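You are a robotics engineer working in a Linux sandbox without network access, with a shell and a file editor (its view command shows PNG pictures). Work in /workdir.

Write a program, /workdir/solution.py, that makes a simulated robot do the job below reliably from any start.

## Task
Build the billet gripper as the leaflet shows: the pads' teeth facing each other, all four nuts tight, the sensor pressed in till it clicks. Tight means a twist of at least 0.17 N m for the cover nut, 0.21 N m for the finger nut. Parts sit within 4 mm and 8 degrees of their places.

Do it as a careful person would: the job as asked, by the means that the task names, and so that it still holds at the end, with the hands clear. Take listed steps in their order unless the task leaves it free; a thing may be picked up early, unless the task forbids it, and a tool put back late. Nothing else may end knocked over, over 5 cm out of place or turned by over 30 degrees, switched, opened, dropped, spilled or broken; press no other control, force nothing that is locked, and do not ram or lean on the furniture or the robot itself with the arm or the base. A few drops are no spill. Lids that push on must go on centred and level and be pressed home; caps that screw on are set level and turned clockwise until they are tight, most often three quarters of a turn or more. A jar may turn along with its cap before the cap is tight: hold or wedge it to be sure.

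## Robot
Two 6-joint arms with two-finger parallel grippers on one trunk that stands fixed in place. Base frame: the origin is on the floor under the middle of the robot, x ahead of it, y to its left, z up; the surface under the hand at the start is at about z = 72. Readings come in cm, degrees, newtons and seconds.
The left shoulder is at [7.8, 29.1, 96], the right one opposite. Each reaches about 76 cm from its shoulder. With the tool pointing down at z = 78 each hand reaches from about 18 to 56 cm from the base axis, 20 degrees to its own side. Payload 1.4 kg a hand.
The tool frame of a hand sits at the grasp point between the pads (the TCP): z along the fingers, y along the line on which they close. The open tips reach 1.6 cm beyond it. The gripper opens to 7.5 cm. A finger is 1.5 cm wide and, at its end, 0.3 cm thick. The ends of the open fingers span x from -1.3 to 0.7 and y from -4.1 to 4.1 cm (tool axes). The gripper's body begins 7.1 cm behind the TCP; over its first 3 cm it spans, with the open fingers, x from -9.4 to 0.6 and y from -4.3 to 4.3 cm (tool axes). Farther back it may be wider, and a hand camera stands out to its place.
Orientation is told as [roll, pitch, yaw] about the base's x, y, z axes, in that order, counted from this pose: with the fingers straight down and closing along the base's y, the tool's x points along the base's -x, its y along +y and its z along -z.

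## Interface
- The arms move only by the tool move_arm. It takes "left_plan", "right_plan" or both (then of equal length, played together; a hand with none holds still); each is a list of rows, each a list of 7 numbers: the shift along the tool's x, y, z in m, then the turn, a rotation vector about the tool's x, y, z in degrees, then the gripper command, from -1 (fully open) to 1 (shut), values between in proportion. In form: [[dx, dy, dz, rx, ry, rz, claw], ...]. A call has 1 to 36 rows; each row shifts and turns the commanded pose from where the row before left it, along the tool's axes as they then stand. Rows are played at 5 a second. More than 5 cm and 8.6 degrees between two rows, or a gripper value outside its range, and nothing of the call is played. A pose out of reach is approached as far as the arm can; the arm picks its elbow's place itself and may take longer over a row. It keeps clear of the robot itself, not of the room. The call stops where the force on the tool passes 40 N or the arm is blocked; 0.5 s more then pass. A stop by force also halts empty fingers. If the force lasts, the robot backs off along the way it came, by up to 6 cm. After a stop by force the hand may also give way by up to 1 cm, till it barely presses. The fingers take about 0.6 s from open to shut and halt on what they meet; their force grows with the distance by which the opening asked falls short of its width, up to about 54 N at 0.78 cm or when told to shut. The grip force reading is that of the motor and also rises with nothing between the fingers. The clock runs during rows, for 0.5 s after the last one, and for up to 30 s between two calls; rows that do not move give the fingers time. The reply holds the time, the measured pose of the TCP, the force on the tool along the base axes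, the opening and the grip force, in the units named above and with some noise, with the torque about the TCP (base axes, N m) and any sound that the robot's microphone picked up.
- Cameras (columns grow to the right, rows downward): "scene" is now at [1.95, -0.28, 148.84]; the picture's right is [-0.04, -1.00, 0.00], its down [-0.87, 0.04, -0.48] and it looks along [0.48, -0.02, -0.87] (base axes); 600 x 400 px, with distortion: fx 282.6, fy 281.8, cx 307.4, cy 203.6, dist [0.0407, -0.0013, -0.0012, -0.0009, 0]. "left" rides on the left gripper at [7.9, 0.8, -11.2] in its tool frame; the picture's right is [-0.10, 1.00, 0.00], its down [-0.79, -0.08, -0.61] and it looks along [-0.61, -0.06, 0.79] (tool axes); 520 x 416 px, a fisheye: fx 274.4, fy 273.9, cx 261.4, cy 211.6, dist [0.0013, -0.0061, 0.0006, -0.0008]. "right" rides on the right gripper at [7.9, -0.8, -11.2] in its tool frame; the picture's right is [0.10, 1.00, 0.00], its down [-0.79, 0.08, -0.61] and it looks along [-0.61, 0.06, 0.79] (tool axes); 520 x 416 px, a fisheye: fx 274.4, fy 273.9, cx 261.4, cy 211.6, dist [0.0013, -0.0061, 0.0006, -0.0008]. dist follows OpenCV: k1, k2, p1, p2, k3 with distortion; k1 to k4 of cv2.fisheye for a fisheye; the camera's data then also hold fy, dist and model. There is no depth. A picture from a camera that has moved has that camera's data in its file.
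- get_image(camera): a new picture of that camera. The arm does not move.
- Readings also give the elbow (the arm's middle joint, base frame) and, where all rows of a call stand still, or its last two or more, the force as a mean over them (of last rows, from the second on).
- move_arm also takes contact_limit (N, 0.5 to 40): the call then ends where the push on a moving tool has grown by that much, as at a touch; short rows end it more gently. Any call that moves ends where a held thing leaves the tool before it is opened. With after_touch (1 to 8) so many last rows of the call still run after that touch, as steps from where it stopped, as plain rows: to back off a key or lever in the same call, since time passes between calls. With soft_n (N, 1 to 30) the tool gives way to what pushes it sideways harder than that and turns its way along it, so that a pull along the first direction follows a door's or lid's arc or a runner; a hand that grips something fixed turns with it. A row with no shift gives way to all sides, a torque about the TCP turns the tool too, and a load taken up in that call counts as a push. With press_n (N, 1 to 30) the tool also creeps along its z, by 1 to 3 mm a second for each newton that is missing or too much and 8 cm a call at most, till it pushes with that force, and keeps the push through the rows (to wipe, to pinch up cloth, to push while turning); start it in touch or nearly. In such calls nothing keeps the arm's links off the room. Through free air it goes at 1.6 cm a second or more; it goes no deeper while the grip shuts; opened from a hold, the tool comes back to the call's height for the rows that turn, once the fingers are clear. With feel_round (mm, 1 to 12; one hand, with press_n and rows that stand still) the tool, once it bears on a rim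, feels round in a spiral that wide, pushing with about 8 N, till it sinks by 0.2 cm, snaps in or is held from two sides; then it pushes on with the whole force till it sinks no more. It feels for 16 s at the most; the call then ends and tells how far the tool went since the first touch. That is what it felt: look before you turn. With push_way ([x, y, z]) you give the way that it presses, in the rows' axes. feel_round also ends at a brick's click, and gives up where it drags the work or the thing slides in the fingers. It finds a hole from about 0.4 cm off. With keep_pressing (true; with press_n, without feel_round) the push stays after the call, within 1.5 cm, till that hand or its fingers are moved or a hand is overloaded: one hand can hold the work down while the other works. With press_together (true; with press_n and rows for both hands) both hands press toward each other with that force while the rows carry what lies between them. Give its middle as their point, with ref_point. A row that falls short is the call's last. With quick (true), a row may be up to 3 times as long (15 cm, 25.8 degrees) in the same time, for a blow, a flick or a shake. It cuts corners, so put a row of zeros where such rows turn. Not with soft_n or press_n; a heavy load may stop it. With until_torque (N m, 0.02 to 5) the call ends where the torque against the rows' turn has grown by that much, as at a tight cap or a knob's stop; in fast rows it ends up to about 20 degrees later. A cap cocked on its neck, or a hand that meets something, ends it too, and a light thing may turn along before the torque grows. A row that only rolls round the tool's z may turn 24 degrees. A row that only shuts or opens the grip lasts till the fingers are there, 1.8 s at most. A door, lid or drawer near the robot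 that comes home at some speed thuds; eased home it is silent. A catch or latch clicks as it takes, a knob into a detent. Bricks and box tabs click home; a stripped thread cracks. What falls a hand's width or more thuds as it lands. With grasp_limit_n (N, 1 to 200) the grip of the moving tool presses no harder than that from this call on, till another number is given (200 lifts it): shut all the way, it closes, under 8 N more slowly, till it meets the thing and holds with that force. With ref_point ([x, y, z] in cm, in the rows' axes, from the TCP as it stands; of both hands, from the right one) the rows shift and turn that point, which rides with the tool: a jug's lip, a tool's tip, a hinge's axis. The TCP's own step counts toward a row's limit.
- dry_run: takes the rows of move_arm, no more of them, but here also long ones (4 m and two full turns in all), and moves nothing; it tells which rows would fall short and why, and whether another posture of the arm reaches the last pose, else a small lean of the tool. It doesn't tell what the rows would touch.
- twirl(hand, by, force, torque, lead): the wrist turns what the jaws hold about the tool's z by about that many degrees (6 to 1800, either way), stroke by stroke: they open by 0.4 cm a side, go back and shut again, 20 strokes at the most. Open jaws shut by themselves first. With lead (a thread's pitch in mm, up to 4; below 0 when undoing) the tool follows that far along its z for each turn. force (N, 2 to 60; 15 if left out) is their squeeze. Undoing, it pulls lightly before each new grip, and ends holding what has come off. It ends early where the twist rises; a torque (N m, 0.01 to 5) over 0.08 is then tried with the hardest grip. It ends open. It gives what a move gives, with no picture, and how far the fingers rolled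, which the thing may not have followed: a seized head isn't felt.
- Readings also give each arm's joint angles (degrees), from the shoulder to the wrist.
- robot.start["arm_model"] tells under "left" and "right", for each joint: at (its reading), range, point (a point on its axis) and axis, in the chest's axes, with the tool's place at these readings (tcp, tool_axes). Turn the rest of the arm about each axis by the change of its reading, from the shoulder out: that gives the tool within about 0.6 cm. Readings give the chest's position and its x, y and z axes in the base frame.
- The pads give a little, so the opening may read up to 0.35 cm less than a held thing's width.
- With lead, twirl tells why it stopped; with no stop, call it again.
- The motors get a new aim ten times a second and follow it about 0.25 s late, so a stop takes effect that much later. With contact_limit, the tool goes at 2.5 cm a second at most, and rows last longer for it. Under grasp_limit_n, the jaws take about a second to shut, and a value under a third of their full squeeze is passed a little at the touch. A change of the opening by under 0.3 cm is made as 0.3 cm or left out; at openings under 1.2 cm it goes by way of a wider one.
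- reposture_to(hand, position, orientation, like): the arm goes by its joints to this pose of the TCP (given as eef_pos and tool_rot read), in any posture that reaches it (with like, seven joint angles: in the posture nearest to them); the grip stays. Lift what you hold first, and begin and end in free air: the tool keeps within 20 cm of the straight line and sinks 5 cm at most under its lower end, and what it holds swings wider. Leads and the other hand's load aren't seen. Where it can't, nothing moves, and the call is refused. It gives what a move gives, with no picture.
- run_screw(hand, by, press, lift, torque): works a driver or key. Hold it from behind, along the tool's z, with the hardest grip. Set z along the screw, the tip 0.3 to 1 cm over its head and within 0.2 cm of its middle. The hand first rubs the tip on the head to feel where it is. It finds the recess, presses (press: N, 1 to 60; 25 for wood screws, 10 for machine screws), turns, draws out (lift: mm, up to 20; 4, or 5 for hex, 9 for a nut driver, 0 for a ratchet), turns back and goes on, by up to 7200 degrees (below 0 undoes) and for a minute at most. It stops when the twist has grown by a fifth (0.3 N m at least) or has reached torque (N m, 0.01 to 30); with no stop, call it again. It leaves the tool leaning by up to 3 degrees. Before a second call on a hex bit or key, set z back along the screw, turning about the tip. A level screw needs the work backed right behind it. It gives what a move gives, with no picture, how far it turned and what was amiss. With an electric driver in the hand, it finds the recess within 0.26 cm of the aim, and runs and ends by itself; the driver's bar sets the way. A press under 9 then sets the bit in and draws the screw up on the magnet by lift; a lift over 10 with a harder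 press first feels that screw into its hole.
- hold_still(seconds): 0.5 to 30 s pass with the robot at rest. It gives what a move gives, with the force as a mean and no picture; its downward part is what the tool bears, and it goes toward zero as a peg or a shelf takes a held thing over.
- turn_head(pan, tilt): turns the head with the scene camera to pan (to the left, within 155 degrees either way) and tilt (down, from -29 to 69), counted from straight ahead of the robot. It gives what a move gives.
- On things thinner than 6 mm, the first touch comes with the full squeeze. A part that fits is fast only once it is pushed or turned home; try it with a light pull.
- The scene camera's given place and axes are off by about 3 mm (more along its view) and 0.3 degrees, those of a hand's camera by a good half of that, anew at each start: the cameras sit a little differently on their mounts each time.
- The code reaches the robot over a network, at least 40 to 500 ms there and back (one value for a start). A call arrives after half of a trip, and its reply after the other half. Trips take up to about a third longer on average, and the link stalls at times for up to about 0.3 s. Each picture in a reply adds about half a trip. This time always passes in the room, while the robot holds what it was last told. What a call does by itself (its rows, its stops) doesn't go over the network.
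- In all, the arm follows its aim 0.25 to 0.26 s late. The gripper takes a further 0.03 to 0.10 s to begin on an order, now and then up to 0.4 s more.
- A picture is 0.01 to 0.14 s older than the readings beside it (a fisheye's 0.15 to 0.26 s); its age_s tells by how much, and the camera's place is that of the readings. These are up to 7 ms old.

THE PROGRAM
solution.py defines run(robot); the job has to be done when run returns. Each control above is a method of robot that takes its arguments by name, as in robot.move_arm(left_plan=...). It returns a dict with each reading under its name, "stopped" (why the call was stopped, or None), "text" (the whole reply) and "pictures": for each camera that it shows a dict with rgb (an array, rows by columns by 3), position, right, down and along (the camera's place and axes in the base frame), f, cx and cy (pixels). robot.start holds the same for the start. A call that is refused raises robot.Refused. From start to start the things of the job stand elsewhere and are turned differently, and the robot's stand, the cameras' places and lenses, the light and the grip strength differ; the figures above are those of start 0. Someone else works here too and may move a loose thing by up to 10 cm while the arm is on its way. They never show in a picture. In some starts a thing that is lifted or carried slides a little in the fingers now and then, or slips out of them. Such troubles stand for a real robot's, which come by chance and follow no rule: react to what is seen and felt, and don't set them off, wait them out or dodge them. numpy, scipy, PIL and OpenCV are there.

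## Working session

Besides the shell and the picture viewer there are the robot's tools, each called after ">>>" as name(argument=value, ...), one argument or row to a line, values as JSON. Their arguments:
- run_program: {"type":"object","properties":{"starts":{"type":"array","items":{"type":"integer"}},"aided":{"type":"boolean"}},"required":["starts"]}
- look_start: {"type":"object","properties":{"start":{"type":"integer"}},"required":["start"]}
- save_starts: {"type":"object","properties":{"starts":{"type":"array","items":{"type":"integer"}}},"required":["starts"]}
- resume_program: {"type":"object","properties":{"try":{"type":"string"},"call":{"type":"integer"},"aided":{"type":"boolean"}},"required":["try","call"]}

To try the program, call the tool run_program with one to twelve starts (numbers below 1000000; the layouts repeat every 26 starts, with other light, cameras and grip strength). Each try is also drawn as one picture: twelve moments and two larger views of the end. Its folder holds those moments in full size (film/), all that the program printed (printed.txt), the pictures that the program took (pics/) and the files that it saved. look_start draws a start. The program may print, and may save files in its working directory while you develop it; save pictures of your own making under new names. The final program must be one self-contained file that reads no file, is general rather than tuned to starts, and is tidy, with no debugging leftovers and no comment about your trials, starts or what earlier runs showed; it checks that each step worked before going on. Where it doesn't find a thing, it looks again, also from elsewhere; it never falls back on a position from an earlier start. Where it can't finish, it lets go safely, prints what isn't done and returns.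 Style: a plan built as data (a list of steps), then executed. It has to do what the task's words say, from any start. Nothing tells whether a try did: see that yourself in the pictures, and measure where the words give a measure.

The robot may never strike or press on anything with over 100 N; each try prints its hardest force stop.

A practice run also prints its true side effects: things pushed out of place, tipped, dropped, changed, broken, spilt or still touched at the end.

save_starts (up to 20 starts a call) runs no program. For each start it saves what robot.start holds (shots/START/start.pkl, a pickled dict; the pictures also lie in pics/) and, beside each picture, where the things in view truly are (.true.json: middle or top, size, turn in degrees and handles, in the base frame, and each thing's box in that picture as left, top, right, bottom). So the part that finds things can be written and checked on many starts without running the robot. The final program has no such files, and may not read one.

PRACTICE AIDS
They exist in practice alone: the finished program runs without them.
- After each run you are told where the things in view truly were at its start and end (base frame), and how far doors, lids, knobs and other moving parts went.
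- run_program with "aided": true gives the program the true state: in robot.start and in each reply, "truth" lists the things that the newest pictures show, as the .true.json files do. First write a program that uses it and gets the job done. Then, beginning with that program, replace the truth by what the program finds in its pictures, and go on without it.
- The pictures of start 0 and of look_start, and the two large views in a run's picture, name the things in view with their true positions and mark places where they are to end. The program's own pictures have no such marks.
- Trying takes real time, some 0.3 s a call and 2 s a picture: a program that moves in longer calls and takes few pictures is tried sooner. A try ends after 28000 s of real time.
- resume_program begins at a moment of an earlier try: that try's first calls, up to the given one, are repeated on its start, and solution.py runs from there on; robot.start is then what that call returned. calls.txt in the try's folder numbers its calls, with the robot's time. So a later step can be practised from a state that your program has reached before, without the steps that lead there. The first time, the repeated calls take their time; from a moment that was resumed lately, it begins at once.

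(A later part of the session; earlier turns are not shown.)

```bash
cd /workdir; cat src/1_geo.py src/2_shapes.py
```

```text
"""Builds the billet gripper as the leaflet shows.

The head camera finds the housing and the loose parts, the hand cameras measure them closely, and a
Kalman filter learns the errors of the arms from those pictures. Lengths are in cm, joint angles in
degrees, poses are 4x4 matrices in the base frame.
"""
from collections import namedtuple
from itertools import product

import cv2
import numpy as np
from scipy.spatial import ConvexHull
from scipy.spatial.transform import Rotation

TABLE = 72.0
UP = np.array([0.0, 0.0, 1.0])
RAD = np.pi / 180


def trace(*what):
    pass


class Trouble(Exception):
    """A step did not work out."""


# ---------------------------------------------------------------- rigid motions

def pose(place=(0, 0, 0), axes=np.eye(3)):
    T = np.eye(4)
    T[:3, :3], T[:3, 3] = axes, place
    return T


def shift(x=0.0, y=0.0, z=0.0):
    return pose((x, y, z))


def twist(v):
    """The pose that shifts by v[:3] and turns by the rotation vector v[3:]."""
    return pose(v[:3], cv2.Rodrigues(np.array(v[3:], float))[0])


def untwist(T):
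    return np.r_[T[:3, 3], Rotation.from_matrix(T[:3, :3]).as_rotvec()]


def turn(axis, degrees):
    c, s = np.cos(degrees * RAD), np.sin(degrees * RAD)
    i, j = {'x': (1, 2), 'y': (2, 0), 'z': (0, 1)}[axis]
    T = np.zeros((*np.shape(c), 4, 4)) + np.eye(4)
    T[..., i, i], T[..., i, j], T[..., j, i], T[..., j, j] = c, -s, s, c
    return T


def inverse(T):
    return pose(-T[:3, :3].T @ T[:3, 3], T[:3, :3].T)


def apply(T, points):
    return np.asarray(points, float) @ T[:3, :3].T + T[:3, 3]


def adjoint(T):
    A = np.zeros((6, 6))
    A[:3, :3] = A[3:, 3:] = T[:3, :3]
    A[:3, 3:] = np.cross(T[:3, 3], T[:3, :3].T).T
    return A


def gap(A, B):
    """Distance and angle in degrees between two poses."""
    v = untwist(inverse(A) @ B)
    return np.linalg.norm(v[:3]), np.linalg.norm(v[3:]) / RAD


def spread(*sigmas):
    """Covariance of a pose from three lengths and three angles in degrees."""
    return np.diag((np.array(sigmas, float) * [1, 1, 1, RAD, RAD, RAD]) ** 2)


def ramp(x, low, high):
    return np.clip((x - low) / (high - low), 0, 1)


# ---------------------------------------------------------------- kinematics

SIDES = {'left': 1.0, 'right': -1.0}
DOWN = turn('y', 180)
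LOWEST = np.array([-148.0, -88, 17, -88, 2, -118])
HIGHEST = np.array([173.0, 118, 175, 88, 178, 118])
UPPER, FORE, CROOK, WRIST = 26.4, np.hypot(24.5, 6.0), np.arctan2(6.0, 24.5), 7.404
TOOL = np.array([4.4, 0.0, 16.635])
STIFFNESS = np.array([80.0, 80, 80, 10, 10, 10]) * RAD
FRICTION = np.array([0.26, 0.11, 0.46, 0.4, 0.38, 0.38])
GEAR_LOSS = np.array([0, 0.1, 0, 0, 0, 0])


def shoulder(side):
    return np.array([6.01, 30 * side, 96.01])


def frames(side, q):
    """The frame after each joint, for one or many sets of joint angles."""
    q = np.moveaxis(q, -1, 0)
    base = pose(shoulder(side)) @ turn('z', -side * q[0])
    upper = base @ shift(2) @ turn('y', q[1])
    fore = upper @ shift(z=UPPER) @ turn('y', q[2])
    link = fore @ shift(-6, 0, 24.5) @ turn('y', q[3] - 180)
    wrist = link @ shift(z=-WRIST) @ turn('x', side * (q[4] - 90))
    return base, upper, fore, link, wrist, wrist @ turn('z', side * q[5])


def forward(side, q):
    return frames(side, q)[-1] @ DOWN @ pose(TOOL)


def chain(side, q):
    """The tool's pose, and a point on and the direction of each joint's axis."""
    all_frames = np.array(frames(side, q))
    signs = np.array([-side, 1, 1, 1, side, side])[:, None]
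    return all_frames[-1] @ DOWN @ pose(TOOL), all_frames[:, :3, 3], signs * all_frames[range(6), :3, [2, 1, 1, 1, 0, 2]]


def jacobian(side, q, point):
    """Shift of a point that rides with the tool, and the tool's turn, for one degree of each joint."""
    _, points, axes = chain(side, q)
    return np.vstack([np.cross(axes, point - points).T, axes.T]) * RAD


def joints(side, T):
    """Joint angles for one or many tool poses; NaN where the arm is too short."""
    R = T[..., :3, :3]
    x, y, z = np.moveaxis(T[..., :3, 3] - R @ TOOL - shoulder(side), -1, 0)
    pan = np.arctan2(y, x)
    c, s = np.cos(pan)[..., None], np.sin(pan)[..., None]
    out, across = c * R[..., 0, :] + s * R[..., 1, :], c * R[..., 1, :] - s * R[..., 0, :]
    pitch = np.arctan2(-out[..., 2], -R[..., 2, 2])
    r, z = np.hypot(x, y) - 2 + WRIST * np.sin(pitch), z + WRIST * np.cos(pitch)
    k = (r * r + z * z - UPPER ** 2 - FORE ** 2) / (2 * UPPER * FORE)
    bend = np.arccos(np.where(np.abs(k) <= 1, k, np.nan))
    lift = np.arctan2(r, z) - np.arctan2(FORE * np.sin(bend), UPPER + FORE * np.cos(bend))
    lean, roll = np.arcsin(np.clip(across[..., 2], -1, 1)), np.arctan2(-across[..., 0], across[..., 1])
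    return np.stack([-side * pan, lift, bend + CROOK, pitch + np.pi - lift - bend - CROOK,
                     np.pi / 2 + side * lean, side * roll], -1) / RAD


def room(q):
    """Degrees left to the nearest joint limit; negative when out of reach."""
    return np.nan_to_num(np.minimum(q - LOWEST, HIGHEST - q).min(-1), nan=-90.0)


HULL = np.array([(x, k * y, z) for k in (1, -1) for x, y, z in (
    (0.7, 4.1, 1.6), (-0.5, 4.1, 1.6), (-4, 4.7, -1.5), (0.7, 4.7, -2), (0.7, 6.2, -5.5), (-4, 6.2, -5.5), (-9, 6.2, -6.3),
    (0.7, 2.4, -9.5), (-9.4, 2.4, -9.5), (-4.4, 3.6, -15), (-8, 0, -15), (-0.8, 0, -15), (4, 1, -11.5),
    (8.8, 1.5, -10.3), (10, 1.5, -12.1), (8.4, 1.5, -13.6))])


def from_body(tools):
    """The distance of a hand from the robot's shelf and shoulders, for one or many tool poses."""
    x, y, z = np.moveaxis(tools[..., :3, :3] @ HULL.T + tools[..., :3, 3:], -2, 0)
    shelf = np.array([x - 14.9, np.abs(y) - 42.8, np.abs(z - 82.1) - 3])
    column = np.array([np.hypot(x - 6.2, np.abs(y) - 30) - 4.4, np.abs(z - 89.6) - 9.7])
    return np.min([np.linalg.norm(np.maximum(d, 0), axis=0) + np.minimum(d.max(0), 0) for d in (shelf, column)], (0, -1))


def gravity_load(side, q):
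    """Rough torque of the arm's own weight on each joint, in N m."""
    tool, points, axes = chain(side, q)
    masses = ((1, (points[1] + points[2]) / 2, 1.3), (2, (points[2] + points[3]) / 2, 1.0),
              (3, (points[3] + points[4]) / 2, 0.45), (4, points[4], 0.4), (5, points[4] + 7 * tool[:3, 2], 0.75))
    load = np.zeros(6)
    for last, centre, mass in masses:
        load[:last + 1] += (axes * np.cross(centre - points, -UP)).sum(1)[:last + 1] * mass * 0.0981
    return load


def aim(place, heading, tilt):
    """Tool pose whose fingers lean from straight down towards the heading."""
    return pose(place) @ turn('z', heading) @ turn('y', -tilt) @ DOWN


# ---------------------------------------------------------------- shapes

Solid = namedtuple('Solid', 'corners planes colour marks')


def circle(x, y, r, z, n=12):
    a = np.arange(n) * 2 * np.pi / n
    return np.c_[x + r * np.cos(a), y + r * np.sin(a), np.full(n, z)]


def square(x0, x1, y0, y1, z):
    return np.array([(x0, y0, z), (x1, y0, z), (x1, y1, z), (x0, y1, z)], float)


class Shape:
    """A thing as coloured convex solids, with sample points on the edges that a camera can see."""

    def __init__(self, step=0.15):
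        self.step, self.solids, self.cones = step, [], []
        self.points, self.tangents, self.faces = np.zeros((0, 3)), np.zeros((0, 3)), np.zeros((0, 6))

    def add_edge(self, points, tangents, faces=np.zeros(6)):
        self.points = np.vstack([self.points, points])
        self.tangents = np.vstack([self.tangents, np.broadcast_to(tangents, points.shape)])
        self.faces = np.vstack([self.faces, np.tile(faces, (len(points), 1))])

    def line(self, a, b, faces=np.zeros(6)):
        """With the normals of its two faces, the line counts only where it is on the outline."""
        length = np.linalg.norm(b - a)
        n = max(1, round(length / self.step))
        self.add_edge(a + np.outer(np.arange(1, n + 1) / (n + 1), b - a), (b - a) / length, faces)

    def loop(self, corners, outline=0):
        for i, side in enumerate([(-1, 0), (0, -1), (1, 0), (0, 1)]):
            self.line(corners[i], corners[i - 1], [*side, 0, 0, 0, outline])

    def ring(self, x, y, r, z):
        n = max(12, round(2 * np.pi * r / self.step))
        self.add_edge(circle(x, y, r, z, n), np.cross(UP, circle(0, 0, 1, 0, n)))

    def solid(self, colour, *corners):
        corners = np.vstack(corners)
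        self.solids.append(Solid(corners, np.unique(ConvexHull(corners).equations.round(5), axis=0), colour, []))

    def box(self, colour, x0, x1, y0, y1, z0, z1):
        foot, top = square(x0, x1, y0, y1, z0), square(x0, x1, y0, y1, z1)
        self.solid(colour, foot, top)
        self.loop(foot)
        self.loop(top)
        for a, b in zip(foot, top):
            self.line(a, b)

    def rod(self, colour, r, z0, z1, x=0.0, y=0.0, taper=0.0, rims='top foot'):
        self.solid(colour, circle(x, y, r, z0), circle(x, y, r - taper, z1))
        n = max(1, round((z1 - z0) / self.step))
        self.cones.append((x, y, r, taper / (z1 - z0), z0, (np.arange(n) + 0.5) / n * (z1 - z0)))
        if 'top' in rims:
            self.ring(x, y, r - taper, z1)
        if 'foot' in rims:
            self.ring(x, y, r, z0)

    def hole(self, x, y, r, z):
        self.ring(x, y, r, z)
        self.solids[-1].marks.append((circle(x, y, r, z), None))

    def window(self, corners, colour=None):
        self.loop(corners)
        self.solids[-1].marks.append((corners, colour))

    def corners(self):
        return np.vstack([solid.corners for solid in self.solids])

    def edges(self, eye):
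        """Points and directions of the fixed edges and of the round parts' outlines."""
        points, tangents = [self.points], [self.tangents]
        for x, y, r, slope, z0, z in self.cones:
            towards = np.arctan2(eye[1] - y, eye[0] - x)
            half = np.arccos(np.clip((r - slope * (eye[2] - z0)) / np.hypot(eye[0] - x, eye[1] - y), -1, 1))
            for a in (towards - half, towards + half):
                c, s = np.cos(a), np.sin(a)
                points.append(np.c_[x + (r - slope * z) * c, y + (r - slope * z) * s, z0 + z])
                tangents.append(np.tile(np.array([-slope * c, -slope * s, 1]) / np.hypot(1, slope), (len(z), 1)))
        return np.vstack(points), np.vstack(tangents)

    def holds(self, points):
        """Which points lie inside a solid, and not in one of its holes."""
        inside = np.zeros(len(points), bool)
        for solid in self.solids:
            within = (points @ solid.planes[:, :3].T + solid.planes[:, 3] < 0).all(1)
            for corners, _ in solid.marks:
                within &= ((points < corners.min(0)) | (points > corners.max(0)))[:, :2].any(1)
            inside |= within
        return inside

    def hides(self, points, eye, grow=-0.015):
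        """Which points the solids cover, seen from the eye."""
        hidden = np.zeros(len(points), bool)
        for solid in self.solids:
            normals = solid.planes[:, :3].T
            rate = (eye - points) @ normals
            t = (grow - solid.planes[:, 3] - points @ normals) / np.where(np.abs(rate) < 1e-9, 1e-9, rate)
            hidden |= np.where(rate < 0, t, 0).max(1) < np.where(rate >= 0, t, 1).min(1)
        return hidden


def housing_shape():
    """x points to the back, y to the left; the label and the sensor's bracket are at the front."""
    s = Shape(0.3)
    foot, top = square(-5.5, 5.5, -12, 12, 0), square(-5.5, 5.5, -12, 12, 0.58)
    s.solid('teal', foot, top)
    s.loop(foot, -1)
    s.loop(top, 1)
    s.solid('metal', circle(0, 0, 4.1, 0.58), circle(0, 0, 4.1, 1.92))
    s.box('metal', -2.81, 2.81, -10, 10, 1.92, 6.46)
    s.window(square(-1.3, 1.3, -6.55, 6.55, 6.46), 'dark')
    s.loop(np.array([(-2.83, 2.99, 2.72), (-2.83, 9.05, 2.72), (-2.83, 9.05, 4.45), (-2.83, 2.99, 4.45)]))
    s.box('metal', -5.19, -2.81, -9.41, -7.02, 3.92, 5.84)
    s.hole(-4.09, -8.22, 0.63, 5.84)
    for y in (8.62, -8.62):
        s.rod('metal', 0.25, 6.46, 8.55, y=y, rims='top')
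    return s


def block_shape():
    s = Shape(0.2)
    s.box('white', -1.8, 1.8, -2.2, 2.2, 0, 2.15)
    s.hole(0, 0, 0.66, 2.15)
    return s


def piston_shape():
    s = Shape()
    s.rod('yellow', 1.25, 0, 1.5)
    s.rod('yellow', 1.25, 1.5, 3.5, taper=0.675, rims='')
    s.rod('yellow', 0.575, 3.5, 6.62, rims='')
    s.rod('yellow', 0.575, 6.62, 6.8, taper=0.1, rims='top')
    return s


def slider_shape():
    s = Shape()
    s.box('grey', -2.45, 2.45, -1.25, 1.25, 0, 1.85)
    s.box('grey', -1.37, 1.37, -1.05, 1.05, 1.85, 3.05)
    s.box('grey', -0.77, 0.77, -0.77, 0.77, 3.05, 4.35)
    s.rod('grey', 0.36, 4.35, 5.6, rims='top')
    return s


def cover_shape():
    s = Shape(0.25)
    s.box('grey', -10, 10, -2.8, 2.8, 0, 1)
    s.hole(0, 0, 0.69, 1)
    for side in (1, -1):
        s.hole(side * 8.61, 0, 0.36, 1)
        s.window(square(side * 3.95 - 1.66, side * 3.95 + 1.66, -1.19, 1.19, 1))
    return s


def finger_shape():
    s = Shape(0.2)
    s.box('blue', -1.39, 1.39, 2.41, 5.55, 0, 1.5)
    s.window(square(-0.86, 0.86, 3.1, 4.82, 1.5))
    s.box('blue', -1.08, 1.08, -1.72, 2.41, 0, 1.45)
    s.box('blue', -1.08, 1.08, -5.55, -1.72, 0, 0.55)
    for y in (-2.74, -4.65):
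        s.rod('grey', 0.23, 0.55, 1.7, y=y, rims='top')
    return s


def pad_shape():
    """The teeth face along x."""
    s = Shape()
    s.box('orange', -1.5, 1.18, -1.7, 1.7, 0, 1.6)
    for y in (0.955, -0.955):
        s.hole(-0.41, y, 0.28, 1.6)
    s.solid('dark', square(1.18, 1.5, -1.7, 1.7, 0), square(1.18, 1.5, -1.7, 1.7, 1.55))
    return s


def nut_shape(colour, r, height, bore):
    s = Shape()
    s.rod(colour, r, 0.38, height)
    s.hole(0, 0, bore, height)
    s.rod(colour, 0.735 * r, 0, 0.38, rims='foot')
    return s


def sensor_shape():
    """z runs from the end that goes into the bracket to the metal tip."""
    s = Shape(0.12)
    s.rod('green', 0.58, 0.05, 1.78)
    s.rod('grey', 0.83, 1.78, 2.15)
    s.rod('green', 0.69, 2.15, 4.32)
    s.rod('grey', 0.45, 4.32, 5.05)
    return s


FINGER_OUTLINE = np.array([(0.7, -6.3, 2.45), (0.7, -5.5, 2.45), (0.7, -3, 1.3), (0.7, -1, 0.7), (0.7, 1.1, 0.35),
                           (0.45, 1.6, 0.3), (-0.5, 1.6, 0.3), (-1.3, 0.9, 0.35), (-3.4, -1, 0.7),
                           (-5.6, -3, 1.3), (-8.4, -5.5, 2.45), (-9, -6.3, 2.45)])


def gripper_shape(opening):
    s = Shape()
    for side in (1, -1):
        for outline in (FINGER_OUTLINE[2:-2], FINGER_OUTLINE[[0, 1, 2, -3, -2, -1]]):
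            s.solid('dark', [(x, side * (opening / 2 + k * thick), z) for x, z, thick in outline for k in (0, 1)])
    s.solid('dark', square(-9.4, 0.7, -5.2, 5.2, -20), square(-9.4, 0.7, -5.2, 5.2, -6.3))
    return s


def fingertips_shape():
    """The outline of the wide open fingers as the hand's own camera sees it."""
    s = Shape(0.08)
    outline = np.array([(-5.6, 4.19, -3), (-3.4, 3.96, -1), (-1.3, 3.79, 0.9), (-0.45, 3.78, 1.6), (0.49, 3.78, 1.6),
                        (0.53, 4.03, 1.6), (0.7, 4.055, 1), (0.7, 4.37, -1), (0.7, 5.14, -3)])
    for line in (outline, outline * [1, -1, 1]):
        for a, b in zip(line, line[1:]):
            s.line(a, b)
    return s


def resting(shape, attitude):
    """The pose, over the origin, in which a shape with this attitude lies on z = 0."""
    corners = apply(attitude, shape.corners())
    return pose(np.r_[-(corners.min(0) + corners.max(0))[:2] / 2, -corners[:, 2].min()]) @ attitude


# A grip closes through a point of the thing, along its y turned by `across`. A skewed grip lets the thing
# swing round as the jaws shut. `short` is how far over its seat it has to be let go; None: not for seating.
Grip = namedtuple('Grip', 'point across width cost skew short', defaults=(0, 0, 0))
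ROUND = tuple(range(0, 360, 15))


class Kind:
    """A sort of thing: how it looks, the turns that leave it the same, how it can lie and be held."""

    def __init__(self, name, shape, count=1, spins=(0,), weight=0.0, attitudes=(np.eye(4),), grips=(), nose=(0, 0, 0), lean=0.2):
        self.name, self.shape, self.count, self.spins, self.grips = name, shape, count, spins, grips
        self.colour, self.nose, self.weight, self.lean = shape.solids[0].colour, nose, weight, lean
        self.rests = [resting(shape, attitude) for attitude in attitudes]
        corners = shape.corners()
        self.middle = (corners.min(0) + corners.max(0)) / 2
        self.size = np.ptp(corners, axis=0)

    def attitude(self, T):
        """The number of the rest that is nearest to this pose."""
        return int(np.argmax([max(rest[2, :3] @ (T @ turn('z', spin))[2, :3] for spin in self.spins) for rest in self.rests]))

    def way_up(self, T):
        """The rests through which the thing can be rolled from this pose to the usual one."""
        k = self.attitude(T)
        return [rest for rest in self.rests[:k + 1] if abs(np.cross(rest[2, :3], self.rests[k][2, :3])[2]) < 0.1]

    def period(self, rest):
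        """The turn about the vertical after which the thing looks the same again; 0 if it always does."""
        if abs(rest[2, 2]) < 0.99:
            return 360
        return 0 if self.spins == ROUND else 360 // len(self.spins)


FINGERTIPS = fingertips_shape()
HOUSING = Kind('housing', housing_shape())
BLOCK = Kind('block', block_shape(), spins=(0, 180))
PISTON = Kind('piston', piston_shape(), 1, ROUND, 1.4, [np.eye(4), turn('y', 97.7)], [Grip((0, 0, 5.4), 0, 1.1)])
SLIDER = Kind('slider', slider_shape(), 2, (0, 180), 2.5, [np.eye(4), turn('x', 90), turn('y', 90), turn('y', 119)], [
    Grip((0, 0, 3.05), 0, 2.1), Grip((0, 0, 3.05), 90, 2.74),
    *(Grip((0, 0, 5.2), across, 0.72, 2, short=None) for across in range(0, 180, 15))])
COVER = Kind('cover', cover_shape(), 1, (0, 180), 2.6, grips=[
    *(Grip((x, 0, 0.9), 0, 5.6, abs(x) / 2) for x in (0, -2, 2, -4, 4)), Grip((0, 0, 1.2), 90, 4.58, 6, short=0.6),
    *(Grip((x, 0, 0.9), 0, 5.6, 4 + abs(x) / 2, short=None) for x in (-6, 6))])
COVER_NUT = Kind('cover nut', nut_shape('dark', 1.165, 1.4, 0.33), 2, ROUND, 0.2, grips=[Grip((0, 0, 1.05), 0, 2.4)])
FINGER = Kind('finger', finger_shape(), 2, weight=0.6, nose=(0, 3.96, 0), lean=5, grips=[
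    Grip((0, 3.96, 0.95), 90, 2.78), Grip((0, 0.2, 0.95), 90, 2.16, short=None),
    *(Grip((0, 0.2, 0.95), 90, 2.16, 2 + abs(skew) / 20, skew, None) for skew in (-40, -20, 20, 40)),
    *(Grip((0, -2.74, 1.45), across, 0.46, 6, short=None) for across in (-30, 0, 30))])
FINGER_NUT = Kind('finger nut', nut_shape('yellow', 1.567, 1.5, 0.42), 2, ROUND, 0.3, grips=[Grip((0, 0, 1.05), 0, 3.2)])
PAD = Kind('pad', pad_shape(), 2, weight=0.3, nose=(-0.41, 0, 0), grips=[
    Grip((0, 0, 1.0), 90, 3.0), Grip((-0.2, 0, 1.0), 0, 3.4, 0.3),
    *(Grip((0, 0, 1.0), across, width, 2 + abs(skew) / 20, skew, None)
      for across, width in ((90, 3.0), (0, 3.4)) for skew in (-30, -15, 15, 30))])
SENSOR = Kind('sensor', sensor_shape(), 1, ROUND, 0.15, attitudes=[turn('y', 94)], lean=3, grips=[
    Grip((0, 0, 3.3), 0, 1.42), *(Grip((0, 0, 3.3), 0, 1.42, 2 + abs(skew) / 20, skew, None) for skew in (-45, -25, 25, 45))])
PARTS = (PISTON, SLIDER, COVER, COVER_NUT, FINGER, FINGER_NUT, PAD, SENSOR)
```

>>> run_program(
  starts=[1,3,5,7,8,9],
  aided=true,
)

```text
start 1: the program ran to its end; ended at 2203 s after 1116 calls; force stops 0; side effects: none; picture: runs/045_start1/film.png
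truly, at the start (base frame, cm): wedge piston middle [56.5, 19.2, 75.4], turned 70.0 degrees; cover plate middle [68.3, 39.0, 72.5], turned 95.0 degrees; jaw slider middle [30.3, -1.3, 74.8], turned 127.0 degrees; gripper finger middle [39.2, 33.9, 72.8], turned 96.0 degrees; toothed pad middle [57.1, -17.6, 72.8], turned 52.0 degrees; jaw slider middle [35.4, -19.6, 74.8], turned 38.0 degrees; gripper finger middle [40.9, 23.9, 72.8], turned -169.0 degrees; toothed pad middle [54.3, -27.2, 72.8], turned 115.0 degrees; cover nut middle [36.6, 4.2, 72.7], turned 148.0 degrees; finger nut middle [50.9, -14.1, 72.7], turned -34.0 degrees; cover nut middle [41.4, -24.7, 72.7], turned 177.0 degrees; finger nut middle [39.1, -4.4, 72.7], turned 12.0 degrees; jaw sensor middle [37.5, -11.1, 72.8], turned -90.0 degrees
truly, at the end (base frame, cm): wedge piston middle [50.8, 3.9, 78.2], turned 53.0 degrees; cover plate middle [50.8, 4.0, 79.1], turned -90.0 degrees; gripper finger middle [46.8, 0.1, 80.4], turned -92.0 degrees; toothed pad middle [43.2, 0.6, 80.9], turned 88.0 degrees; gripper finger middle [46.8, 8.0, 80.4], turned -89.0 degrees; toothed pad middle [43.1, 7.5, 80.9], turned -90.0 degrees; cover nut middle [50.8, 12.6, 80.3], turned -163.0 degrees; finger nut middle [50.7, 0.0, 81.9], turned -23.0 degrees; cover nut middle [50.8, -4.6, 80.3], turned -163.0 degrees; finger nut middle [50.7, 8.1, 81.9], turned 23.0 degrees; jaw sensor middle [46.7, -4.2, 78.8], turned 99.0 degrees; short billet middle [39.8, -52.5, 73.6], turned -87.0 degrees; short billet middle [39.8, -61.0, 73.6], turned -94.0 degrees; short billet middle [52.8, -52.5, 73.6], turned 88.0 degrees; short billet middle [52.8, -61.0, 73.6], turned -92.0 degrees
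Trouble: the right pad stays off to one side.
OFF:  | cpu 114 real 1070 MB 869

start 3: the program ran to its end; ended at 3126 s after 1923 calls; force stops 0; side effects: none; picture: runs/045_start3/film.png
truly, at the start (base frame, cm): wedge piston middle [45.3, 18.2, 75.4], turned 107.0 degrees; cover plate middle [57.9, 32.5, 72.5], turned -64.0 degrees; jaw slider middle [71.9, -1.2, 74.8], turned 99.0 degrees; gripper finger middle [37.8, 22.4, 72.8], turned -34.0 degrees; toothed pad middle [64.5, -33.0, 72.8], turned -13.0 degrees; jaw slider middle [70.6, -16.5, 74.8], turned 92.0 degrees; gripper finger middle [67.5, 13.3, 72.8], turned 31.0 degrees; toothed pad middle [55.2, -13.2, 72.8], turned 101.0 degrees; cover nut middle [38.1, 2.1, 72.7], turned 152.0 degrees; finger nut middle [34.1, -21.4, 72.7], turned -177.0 degrees; cover nut middle [47.7, -17.5, 72.7], turned -34.0 degrees; finger nut middle [44.6, -26.3, 72.7], turned 42.0 degrees; jaw sensor middle [44.6, -2.0, 72.8], turned -144.0 degrees; short billet middle [44.8, -52.5, 73.6], turned -87.0 degrees; short billet middle [44.8, -61.0, 73.6], turned -94.0 degrees; short billet middle [57.8, -52.5, 73.6], turned 88.0 degrees
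truly, at the end (base frame, cm): wedge piston middle [55.9, 4.0, 78.2], turned 93.0 degrees; cover plate middle [55.8, 4.0, 79.1], turned 90.0 degrees; jaw slider middle [55.9, 7.8, 79.4], turned 90.0 degrees; gripper finger middle [51.9, 7.8, 80.3], turned -90.0 degrees; toothed pad middle [64.5, -33.0, 72.8], turned -13.0 degrees; jaw slider middle [55.8, 0.0, 79.4], turned 90.0 degrees; gripper finger middle [51.8, 0.0, 80.3], turned -90.0 degrees; toothed pad middle [55.2, -13.2, 72.8], turned 101.0 degrees; cover nut middle [55.8, 12.6, 80.3], turned 174.0 degrees; finger nut middle [55.9, 7.8, 82.6], turned -85.0 degrees; cover nut middle [55.8, -4.6, 80.3], turned -29.0 degrees; finger nut middle [50.7, 22.3, 72.7], turned 149.0 degrees; jaw sensor middle [36.0, -5.0, 72.8], turned -151.0 degrees; short billet middle [44.8, -52.5, 73.6], turned -87.0 degrees; short billet middle [44.8, -61.0, 73.6], turned -94.0 degrees; short billet middle [57.8, -52.5, 73.6], turned 88.0 degrees
Trouble: the left hand was stopped: stopped in row 7 (left hand): the held thing left the tool; the commanded 
Trouble: the left hand was stopped: stopped in row 6 (left hand): the held thing left the tool; the commanded 
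Trouble: the left hand does not get down to its place.
Trouble: the left hand was stopped: stopped in row 6 (left hand): the held thing left the tool; the commanded 
Trouble: the left finger nut does not take the thread.
Trouble: the left finger nut does not take the thread.
Not done: left finger nut, right finger nut, left pad, right pad, sensor (gave up after 4 tries).
OFF: left slider [ 0.1 -0.2  0.1]; left finger nut [ 0.1 -0.2  0.8]; right finger nut [0.1 7.8 0.8]; left pad [  7.1 -20.8  -8.1]; right pad [  7.1 -13.6  -8.1]; sensor [-15.7  -0.8  -5.9] | cpu 125 real 1463 MB 640

start 5: the program ran to its end; ended at 2627 s after 1586 calls; force stops 0; side effects: none; picture: runs/045_start5/film.png
truly, at the start (base frame, cm): wedge piston middle [44.1, 23.0, 75.4], turned -108.0 degrees; cover plate middle [58.5, 39.3, 72.5], turned 75.0 degrees; jaw slider middle [39.7, 6.8, 74.8], turned -98.0 degrees; gripper finger middle [45.5, 36.7, 72.8], turned -114.0 degrees; toothed pad middle [42.0, -2.3, 72.8], turned -177.0 degrees; jaw slider middle [70.3, -15.4, 74.8], turned -15.0 degrees; gripper finger middle [35.0, 40.4, 72.8], turned -173.0 degrees; toothed pad middle [41.6, -27.0, 72.8], turned -25.0 degrees; cover nut middle [36.0, 21.4, 72.7], turned -93.0 degrees; finger nut middle [63.2, -4.0, 72.7], turned -171.0 degrees; cover nut middle [47.5, -28.0, 72.7], turned 21.0 degrees; finger nut middle [38.0, -14.9, 72.7], turned -60.0 degrees; jaw sensor middle [45.9, 6.4, 72.8], turned -135.0 degrees; short billet middle [44.8, -42.5, 73.6], turned -87.0 degrees; short billet middle [44.8, -51.0, 73.6], turned -94.0 degrees; short billet middle [57.8, -42.5, 73.6], turned 88.0 degrees
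truly, at the end (base frame, cm): wedge piston middle [55.9, 13.9, 78.2], turned -106.0 degrees; cover plate middle [55.8, 14.0, 79.1], turned -90.0 degrees; gripper finger middle [51.8, 18.0, 80.4], turned -93.0 degrees; toothed pad middle [48.1, 17.8, 80.9], turned -91.0 degrees; gripper finger middle [51.9, 10.1, 80.5], turned -92.0 degrees; toothed pad middle [41.6, -27.0, 72.8], turned -25.0 degrees; cover nut middle [55.8, 22.6, 80.3], turned -54.0 degrees; finger nut middle [55.8, 10.0, 81.9], turned 173.0 degrees; cover nut middle [55.8, 5.4, 80.3], turned 40.0 degrees; finger nut middle [55.7, 17.8, 81.9], turned -7.0 degrees; jaw sensor middle [35.5, -6.7, 72.8], turned -150.0 degrees; short billet middle [44.8, -51.0, 73.6], turned -94.0 degrees; short billet middle [44.8, -42.5, 73.6], turned -87.0 degrees; short billet middle [57.8, -51.0, 73.6], turned -92.0 degrees; short billet middle [57.8, -42.5, 73.6], turned 88.0 degrees
Trouble: the left finger nut does not take the thread.
Trouble: the left pad stays off to one side.
Trouble: the left pad stays off to one side.
Trouble: the left pad stays off to one side.
Trouble: the left pad stays off to one side.
Not done: left pad, right pad, sensor (gave up after 4 tries).
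OFF: left slider [ 0.  -8.   0.1]; left finger nut [-0.1 -0.2  0.1]; left pad [-0.   0.2  0. ]; right pad [-0.   7.4  0. ]; sensor [-16.2 -12.5  -5.9] | cpu 98 real 1205 MB 942

start 7: the program ran to its end; ended at 3144 s after 1435 calls; force stops 0; side effects: none; picture: runs/045_start7/film.png
truly, at the start (base frame, cm): wedge piston middle [58.7, 17.6, 75.4], turned 70.0 degrees; cover plate middle [66.2, 28.8, 72.5], turned 7.0 degrees; jaw slider middle [28.7, -2.4, 74.8], turned -13.0 degrees; gripper finger middle [32.7, 32.0, 72.8], turned -15.0 degrees; toothed pad middle [64.1, -7.2, 72.8], turned -105.0 degrees; jaw slider middle [37.2, -30.6, 74.8], turned 157.0 degrees; gripper finger middle [39.1, -8.0, 72.8], turned 33.0 degrees; toothed pad middle [59.5, -18.4, 72.8], turned -101.0 degrees; cover nut middle [44.5, -16.7, 72.7], turned 113.0 degrees; finger nut middle [33.4, -37.0, 72.7], turned 146.0 degrees; cover nut middle [51.8, -16.9, 72.7], turned -15.0 degrees; finger nut middle [52.5, -28.8, 72.7], turned -169.0 degrees; jaw sensor middle [37.9, -23.3, 72.8], turned -143.0 degrees
truly, at the end (base frame, cm): wedge piston middle [50.9, -1.0, 78.2], turned 56.0 degrees; cover plate middle [50.8, -0.9, 79.1], turned -90.0 degrees; jaw slider middle [50.8, 2.8, 79.4], turned 90.0 degrees; gripper finger middle [46.8, 2.8, 80.4], turned -90.0 degrees; toothed pad middle [43.1, -4.5, 80.9], turned 89.0 degrees; gripper finger middle [46.8, -4.8, 80.4], turned -90.0 degrees; toothed pad middle [43.1, 2.4, 80.9], turned -92.0 degrees; cover nut middle [50.8, 7.6, 80.3], turned 170.0 degrees; finger nut middle [50.7, -4.8, 81.9], turned -154.0 degrees; cover nut middle [50.8, -9.6, 80.3], turned 7.0 degrees; finger nut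 middle [50.7, 2.8, 81.9], turned -137.0 degrees; jaw sensor middle [46.7, -9.2, 78.8], turned 107.0 degrees; short billet middle [39.8, -57.5, 73.6], turned -87.0 degrees; short billet middle [39.8, -66.0, 73.6], turned -94.0 degrees; short billet middle [52.8, -57.5, 73.6], turned 88.0 degrees; short billet middle [52.8, -66.0, 73.6], turned -92.0 degrees
Trouble: the pad could not be picked up.
Trouble: the pad could not be picked up.
Trouble: the pad could not be picked up.
OFF: left slider [ 0.  -0.3  0.1]; left finger [-0.  -0.3  0. ]; left finger nut [-0.1 -0.3  0.1]; left pad [-0.  -0.3  0. ] | cpu 537 real 1714 MB 866

start 8: the program ran to its end; ended at 2564 s after 1354 calls; force stops 0; side effects: none; picture: runs/045_start8/film.png
truly, at the start (base frame, cm): wedge piston middle [44.9, 16.3, 75.4], turned -136.0 degrees; cover plate middle [60.7, 52.6, 72.5], turned -89.0 degrees; jaw slider middle [61.9, -15.4, 74.8], turned 58.0 degrees; gripper finger middle [50.7, 50.2, 72.8], turned 13.0 degrees; toothed pad middle [43.2, 0.3, 72.8], turned -119.0 degrees; jaw slider middle [62.6, -22.0, 74.8], turned -148.0 degrees; gripper finger middle [42.8, 34.2, 72.8], turned -165.0 degrees; toothed pad middle [55.3, -12.4, 72.8], turned 29.0 degrees; cover nut middle [68.2, -1.4, 72.7], turned -164.0 degrees; finger nut middle [36.4, -6.8, 72.7], turned 14.0 degrees; cover nut middle [66.6, 22.7, 72.7], turned 149.0 degrees; finger nut middle [46.3, -14.5, 72.7], turned -152.0 degrees; jaw sensor middle [37.6, -16.9, 72.8], turned 50.0 degrees; short billet middle [44.8, -42.5, 73.6], turned -87.0 degrees; short billet middle [44.8, -51.0, 73.6], turned -94.0 degrees; short billet middle [57.8, -42.5, 73.6], turned 88.0 degrees
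truly, at the end (base frame, cm): wedge piston middle [55.8, 14.0, 78.2], turned -135.0 degrees; cover plate middle [55.8, 14.0, 79.1], turned 90.0 degrees; gripper finger middle [51.8, 10.0, 80.4], turned -91.0 degrees; toothed pad middle [48.1, 17.8, 80.9], turned -92.0 degrees; jaw slider middle [55.8, 18.0, 79.4], turned -91.0 degrees; gripper finger middle [51.8, 18.0, 80.4], turned -91.0 degrees; toothed pad middle [48.2, 10.5, 80.9], turned 89.0 degrees; cover nut middle [55.8, 22.6, 80.3], turned -84.0 degrees; finger nut middle [55.7, 18.0, 81.9], turned 51.0 degrees; cover nut middle [55.8, 5.4, 80.3], turned 151.0 degrees; finger nut middle [55.7, 10.0, 81.9], turned -124.0 degrees; jaw sensor middle [51.7, 5.8, 78.8], turned 106.0 degrees; short billet middle [44.8, -51.0, 73.6], turned -94.0 degrees; short billet middle [44.8, -42.5, 73.6], turned -87.0 degrees; short billet middle [57.8, -51.0, 73.6], turned -92.0 degrees
Trouble: the left hand was stopped: stopped in row 6 (left hand): the held thing left the tool; the commanded 
Trouble: the left hand was stopped on its way: stopped in row 5 (left hand): the held thing left the tool; the
OFF: right slider [0.  8.  0.1]; left pad [-0.   0.2  0. ] | cpu 105 real 1173 MB 983

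start 9: the program ran to its end; ended at 2641 s after 1397 calls; force stops 0; side effects: none; picture: runs/045_start9/film.png
truly, at the start (base frame, cm): wedge piston middle [46.3, 12.5, 75.4], turned -45.0 degrees; cover plate middle [50.4, 42.4, 72.5], turned 39.0 degrees; jaw slider middle [67.0, 10.4, 74.8], turned -88.0 degrees; gripper finger middle [65.9, 37.6, 72.8], turned 170.0 degrees; toothed pad middle [40.6, -12.5, 72.8], turned 139.0 degrees; jaw slider middle [67.2, -2.3, 74.8], turned -53.0 degrees; gripper finger middle [43.9, 22.7, 72.8], turned 33.0 degrees; toothed pad middle [36.6, -0.6, 72.8], turned -25.0 degrees; cover nut middle [37.4, -26.8, 72.7], turned -143.0 degrees; finger nut middle [45.6, -3.6, 72.7], turned 130.0 degrees; cover nut middle [40.5, 9.0, 72.7], turned -101.0 degrees; finger nut middle [58.4, -22.6, 72.7], turned 84.0 degrees; jaw sensor middle [50.6, -20.2, 72.8], turned 29.0 degrees; short billet middle [44.8, -52.5, 73.6], turned -87.0 degrees; short billet middle [44.8, -61.0, 73.6], turned -94.0 degrees; short billet middle [57.8, -52.5, 73.6], turned 88.0 degrees
truly, at the end (base frame, cm): wedge piston middle [55.9, 4.1, 78.2], turned -45.0 degrees; cover plate middle [55.9, 4.0, 79.1], turned -90.0 degrees; gripper finger middle [51.8, 0.1, 80.4], turned -93.0 degrees; toothed pad middle [48.2, 0.7, 80.9], turned 87.0 degrees; gripper finger middle [51.8, 7.9, 80.4], turned -90.0 degrees; toothed pad middle [48.1, 7.5, 80.9], turned -92.0 degrees; cover nut middle [55.8, -4.6, 80.3], turned -121.0 degrees; finger nut middle [55.7, -0.1, 81.9], turned 99.0 degrees; cover nut middle [55.8, 12.6, 80.3], turned -76.0 degrees; finger nut middle [55.7, 7.9, 81.9], turned 92.0 degrees; jaw sensor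 middle [50.6, -20.2, 72.8], turned 29.0 degrees; short billet middle [44.8, -52.5, 73.6], turned -87.0 degrees; short billet middle [44.8, -61.0, 73.6], turned -94.0 degrees; short billet middle [57.8, -52.5, 73.6], turned 88.0 degrees; short billet middle [57.8, -61.0, 73.6], turned -92.0 degrees
Trouble: the right pad stays off to one side.
Trouble: the right pad stays off to one side.
Trouble: the right pad stays off to one side.
Trouble: the right pad stays off to one side.
Not done: right pad, sensor (gave up after 4 tries).
OFF: left slider unseen; right slider unseen; left finger nut [-0.2 -0.1  0.1]; right finger nut [-0.2 -0.1  0.1]; right pad [-0.   0.3  0. ]; sensor [ -1.2 -16.   -5.9] | cpu 127 real 1264 MB 873
```

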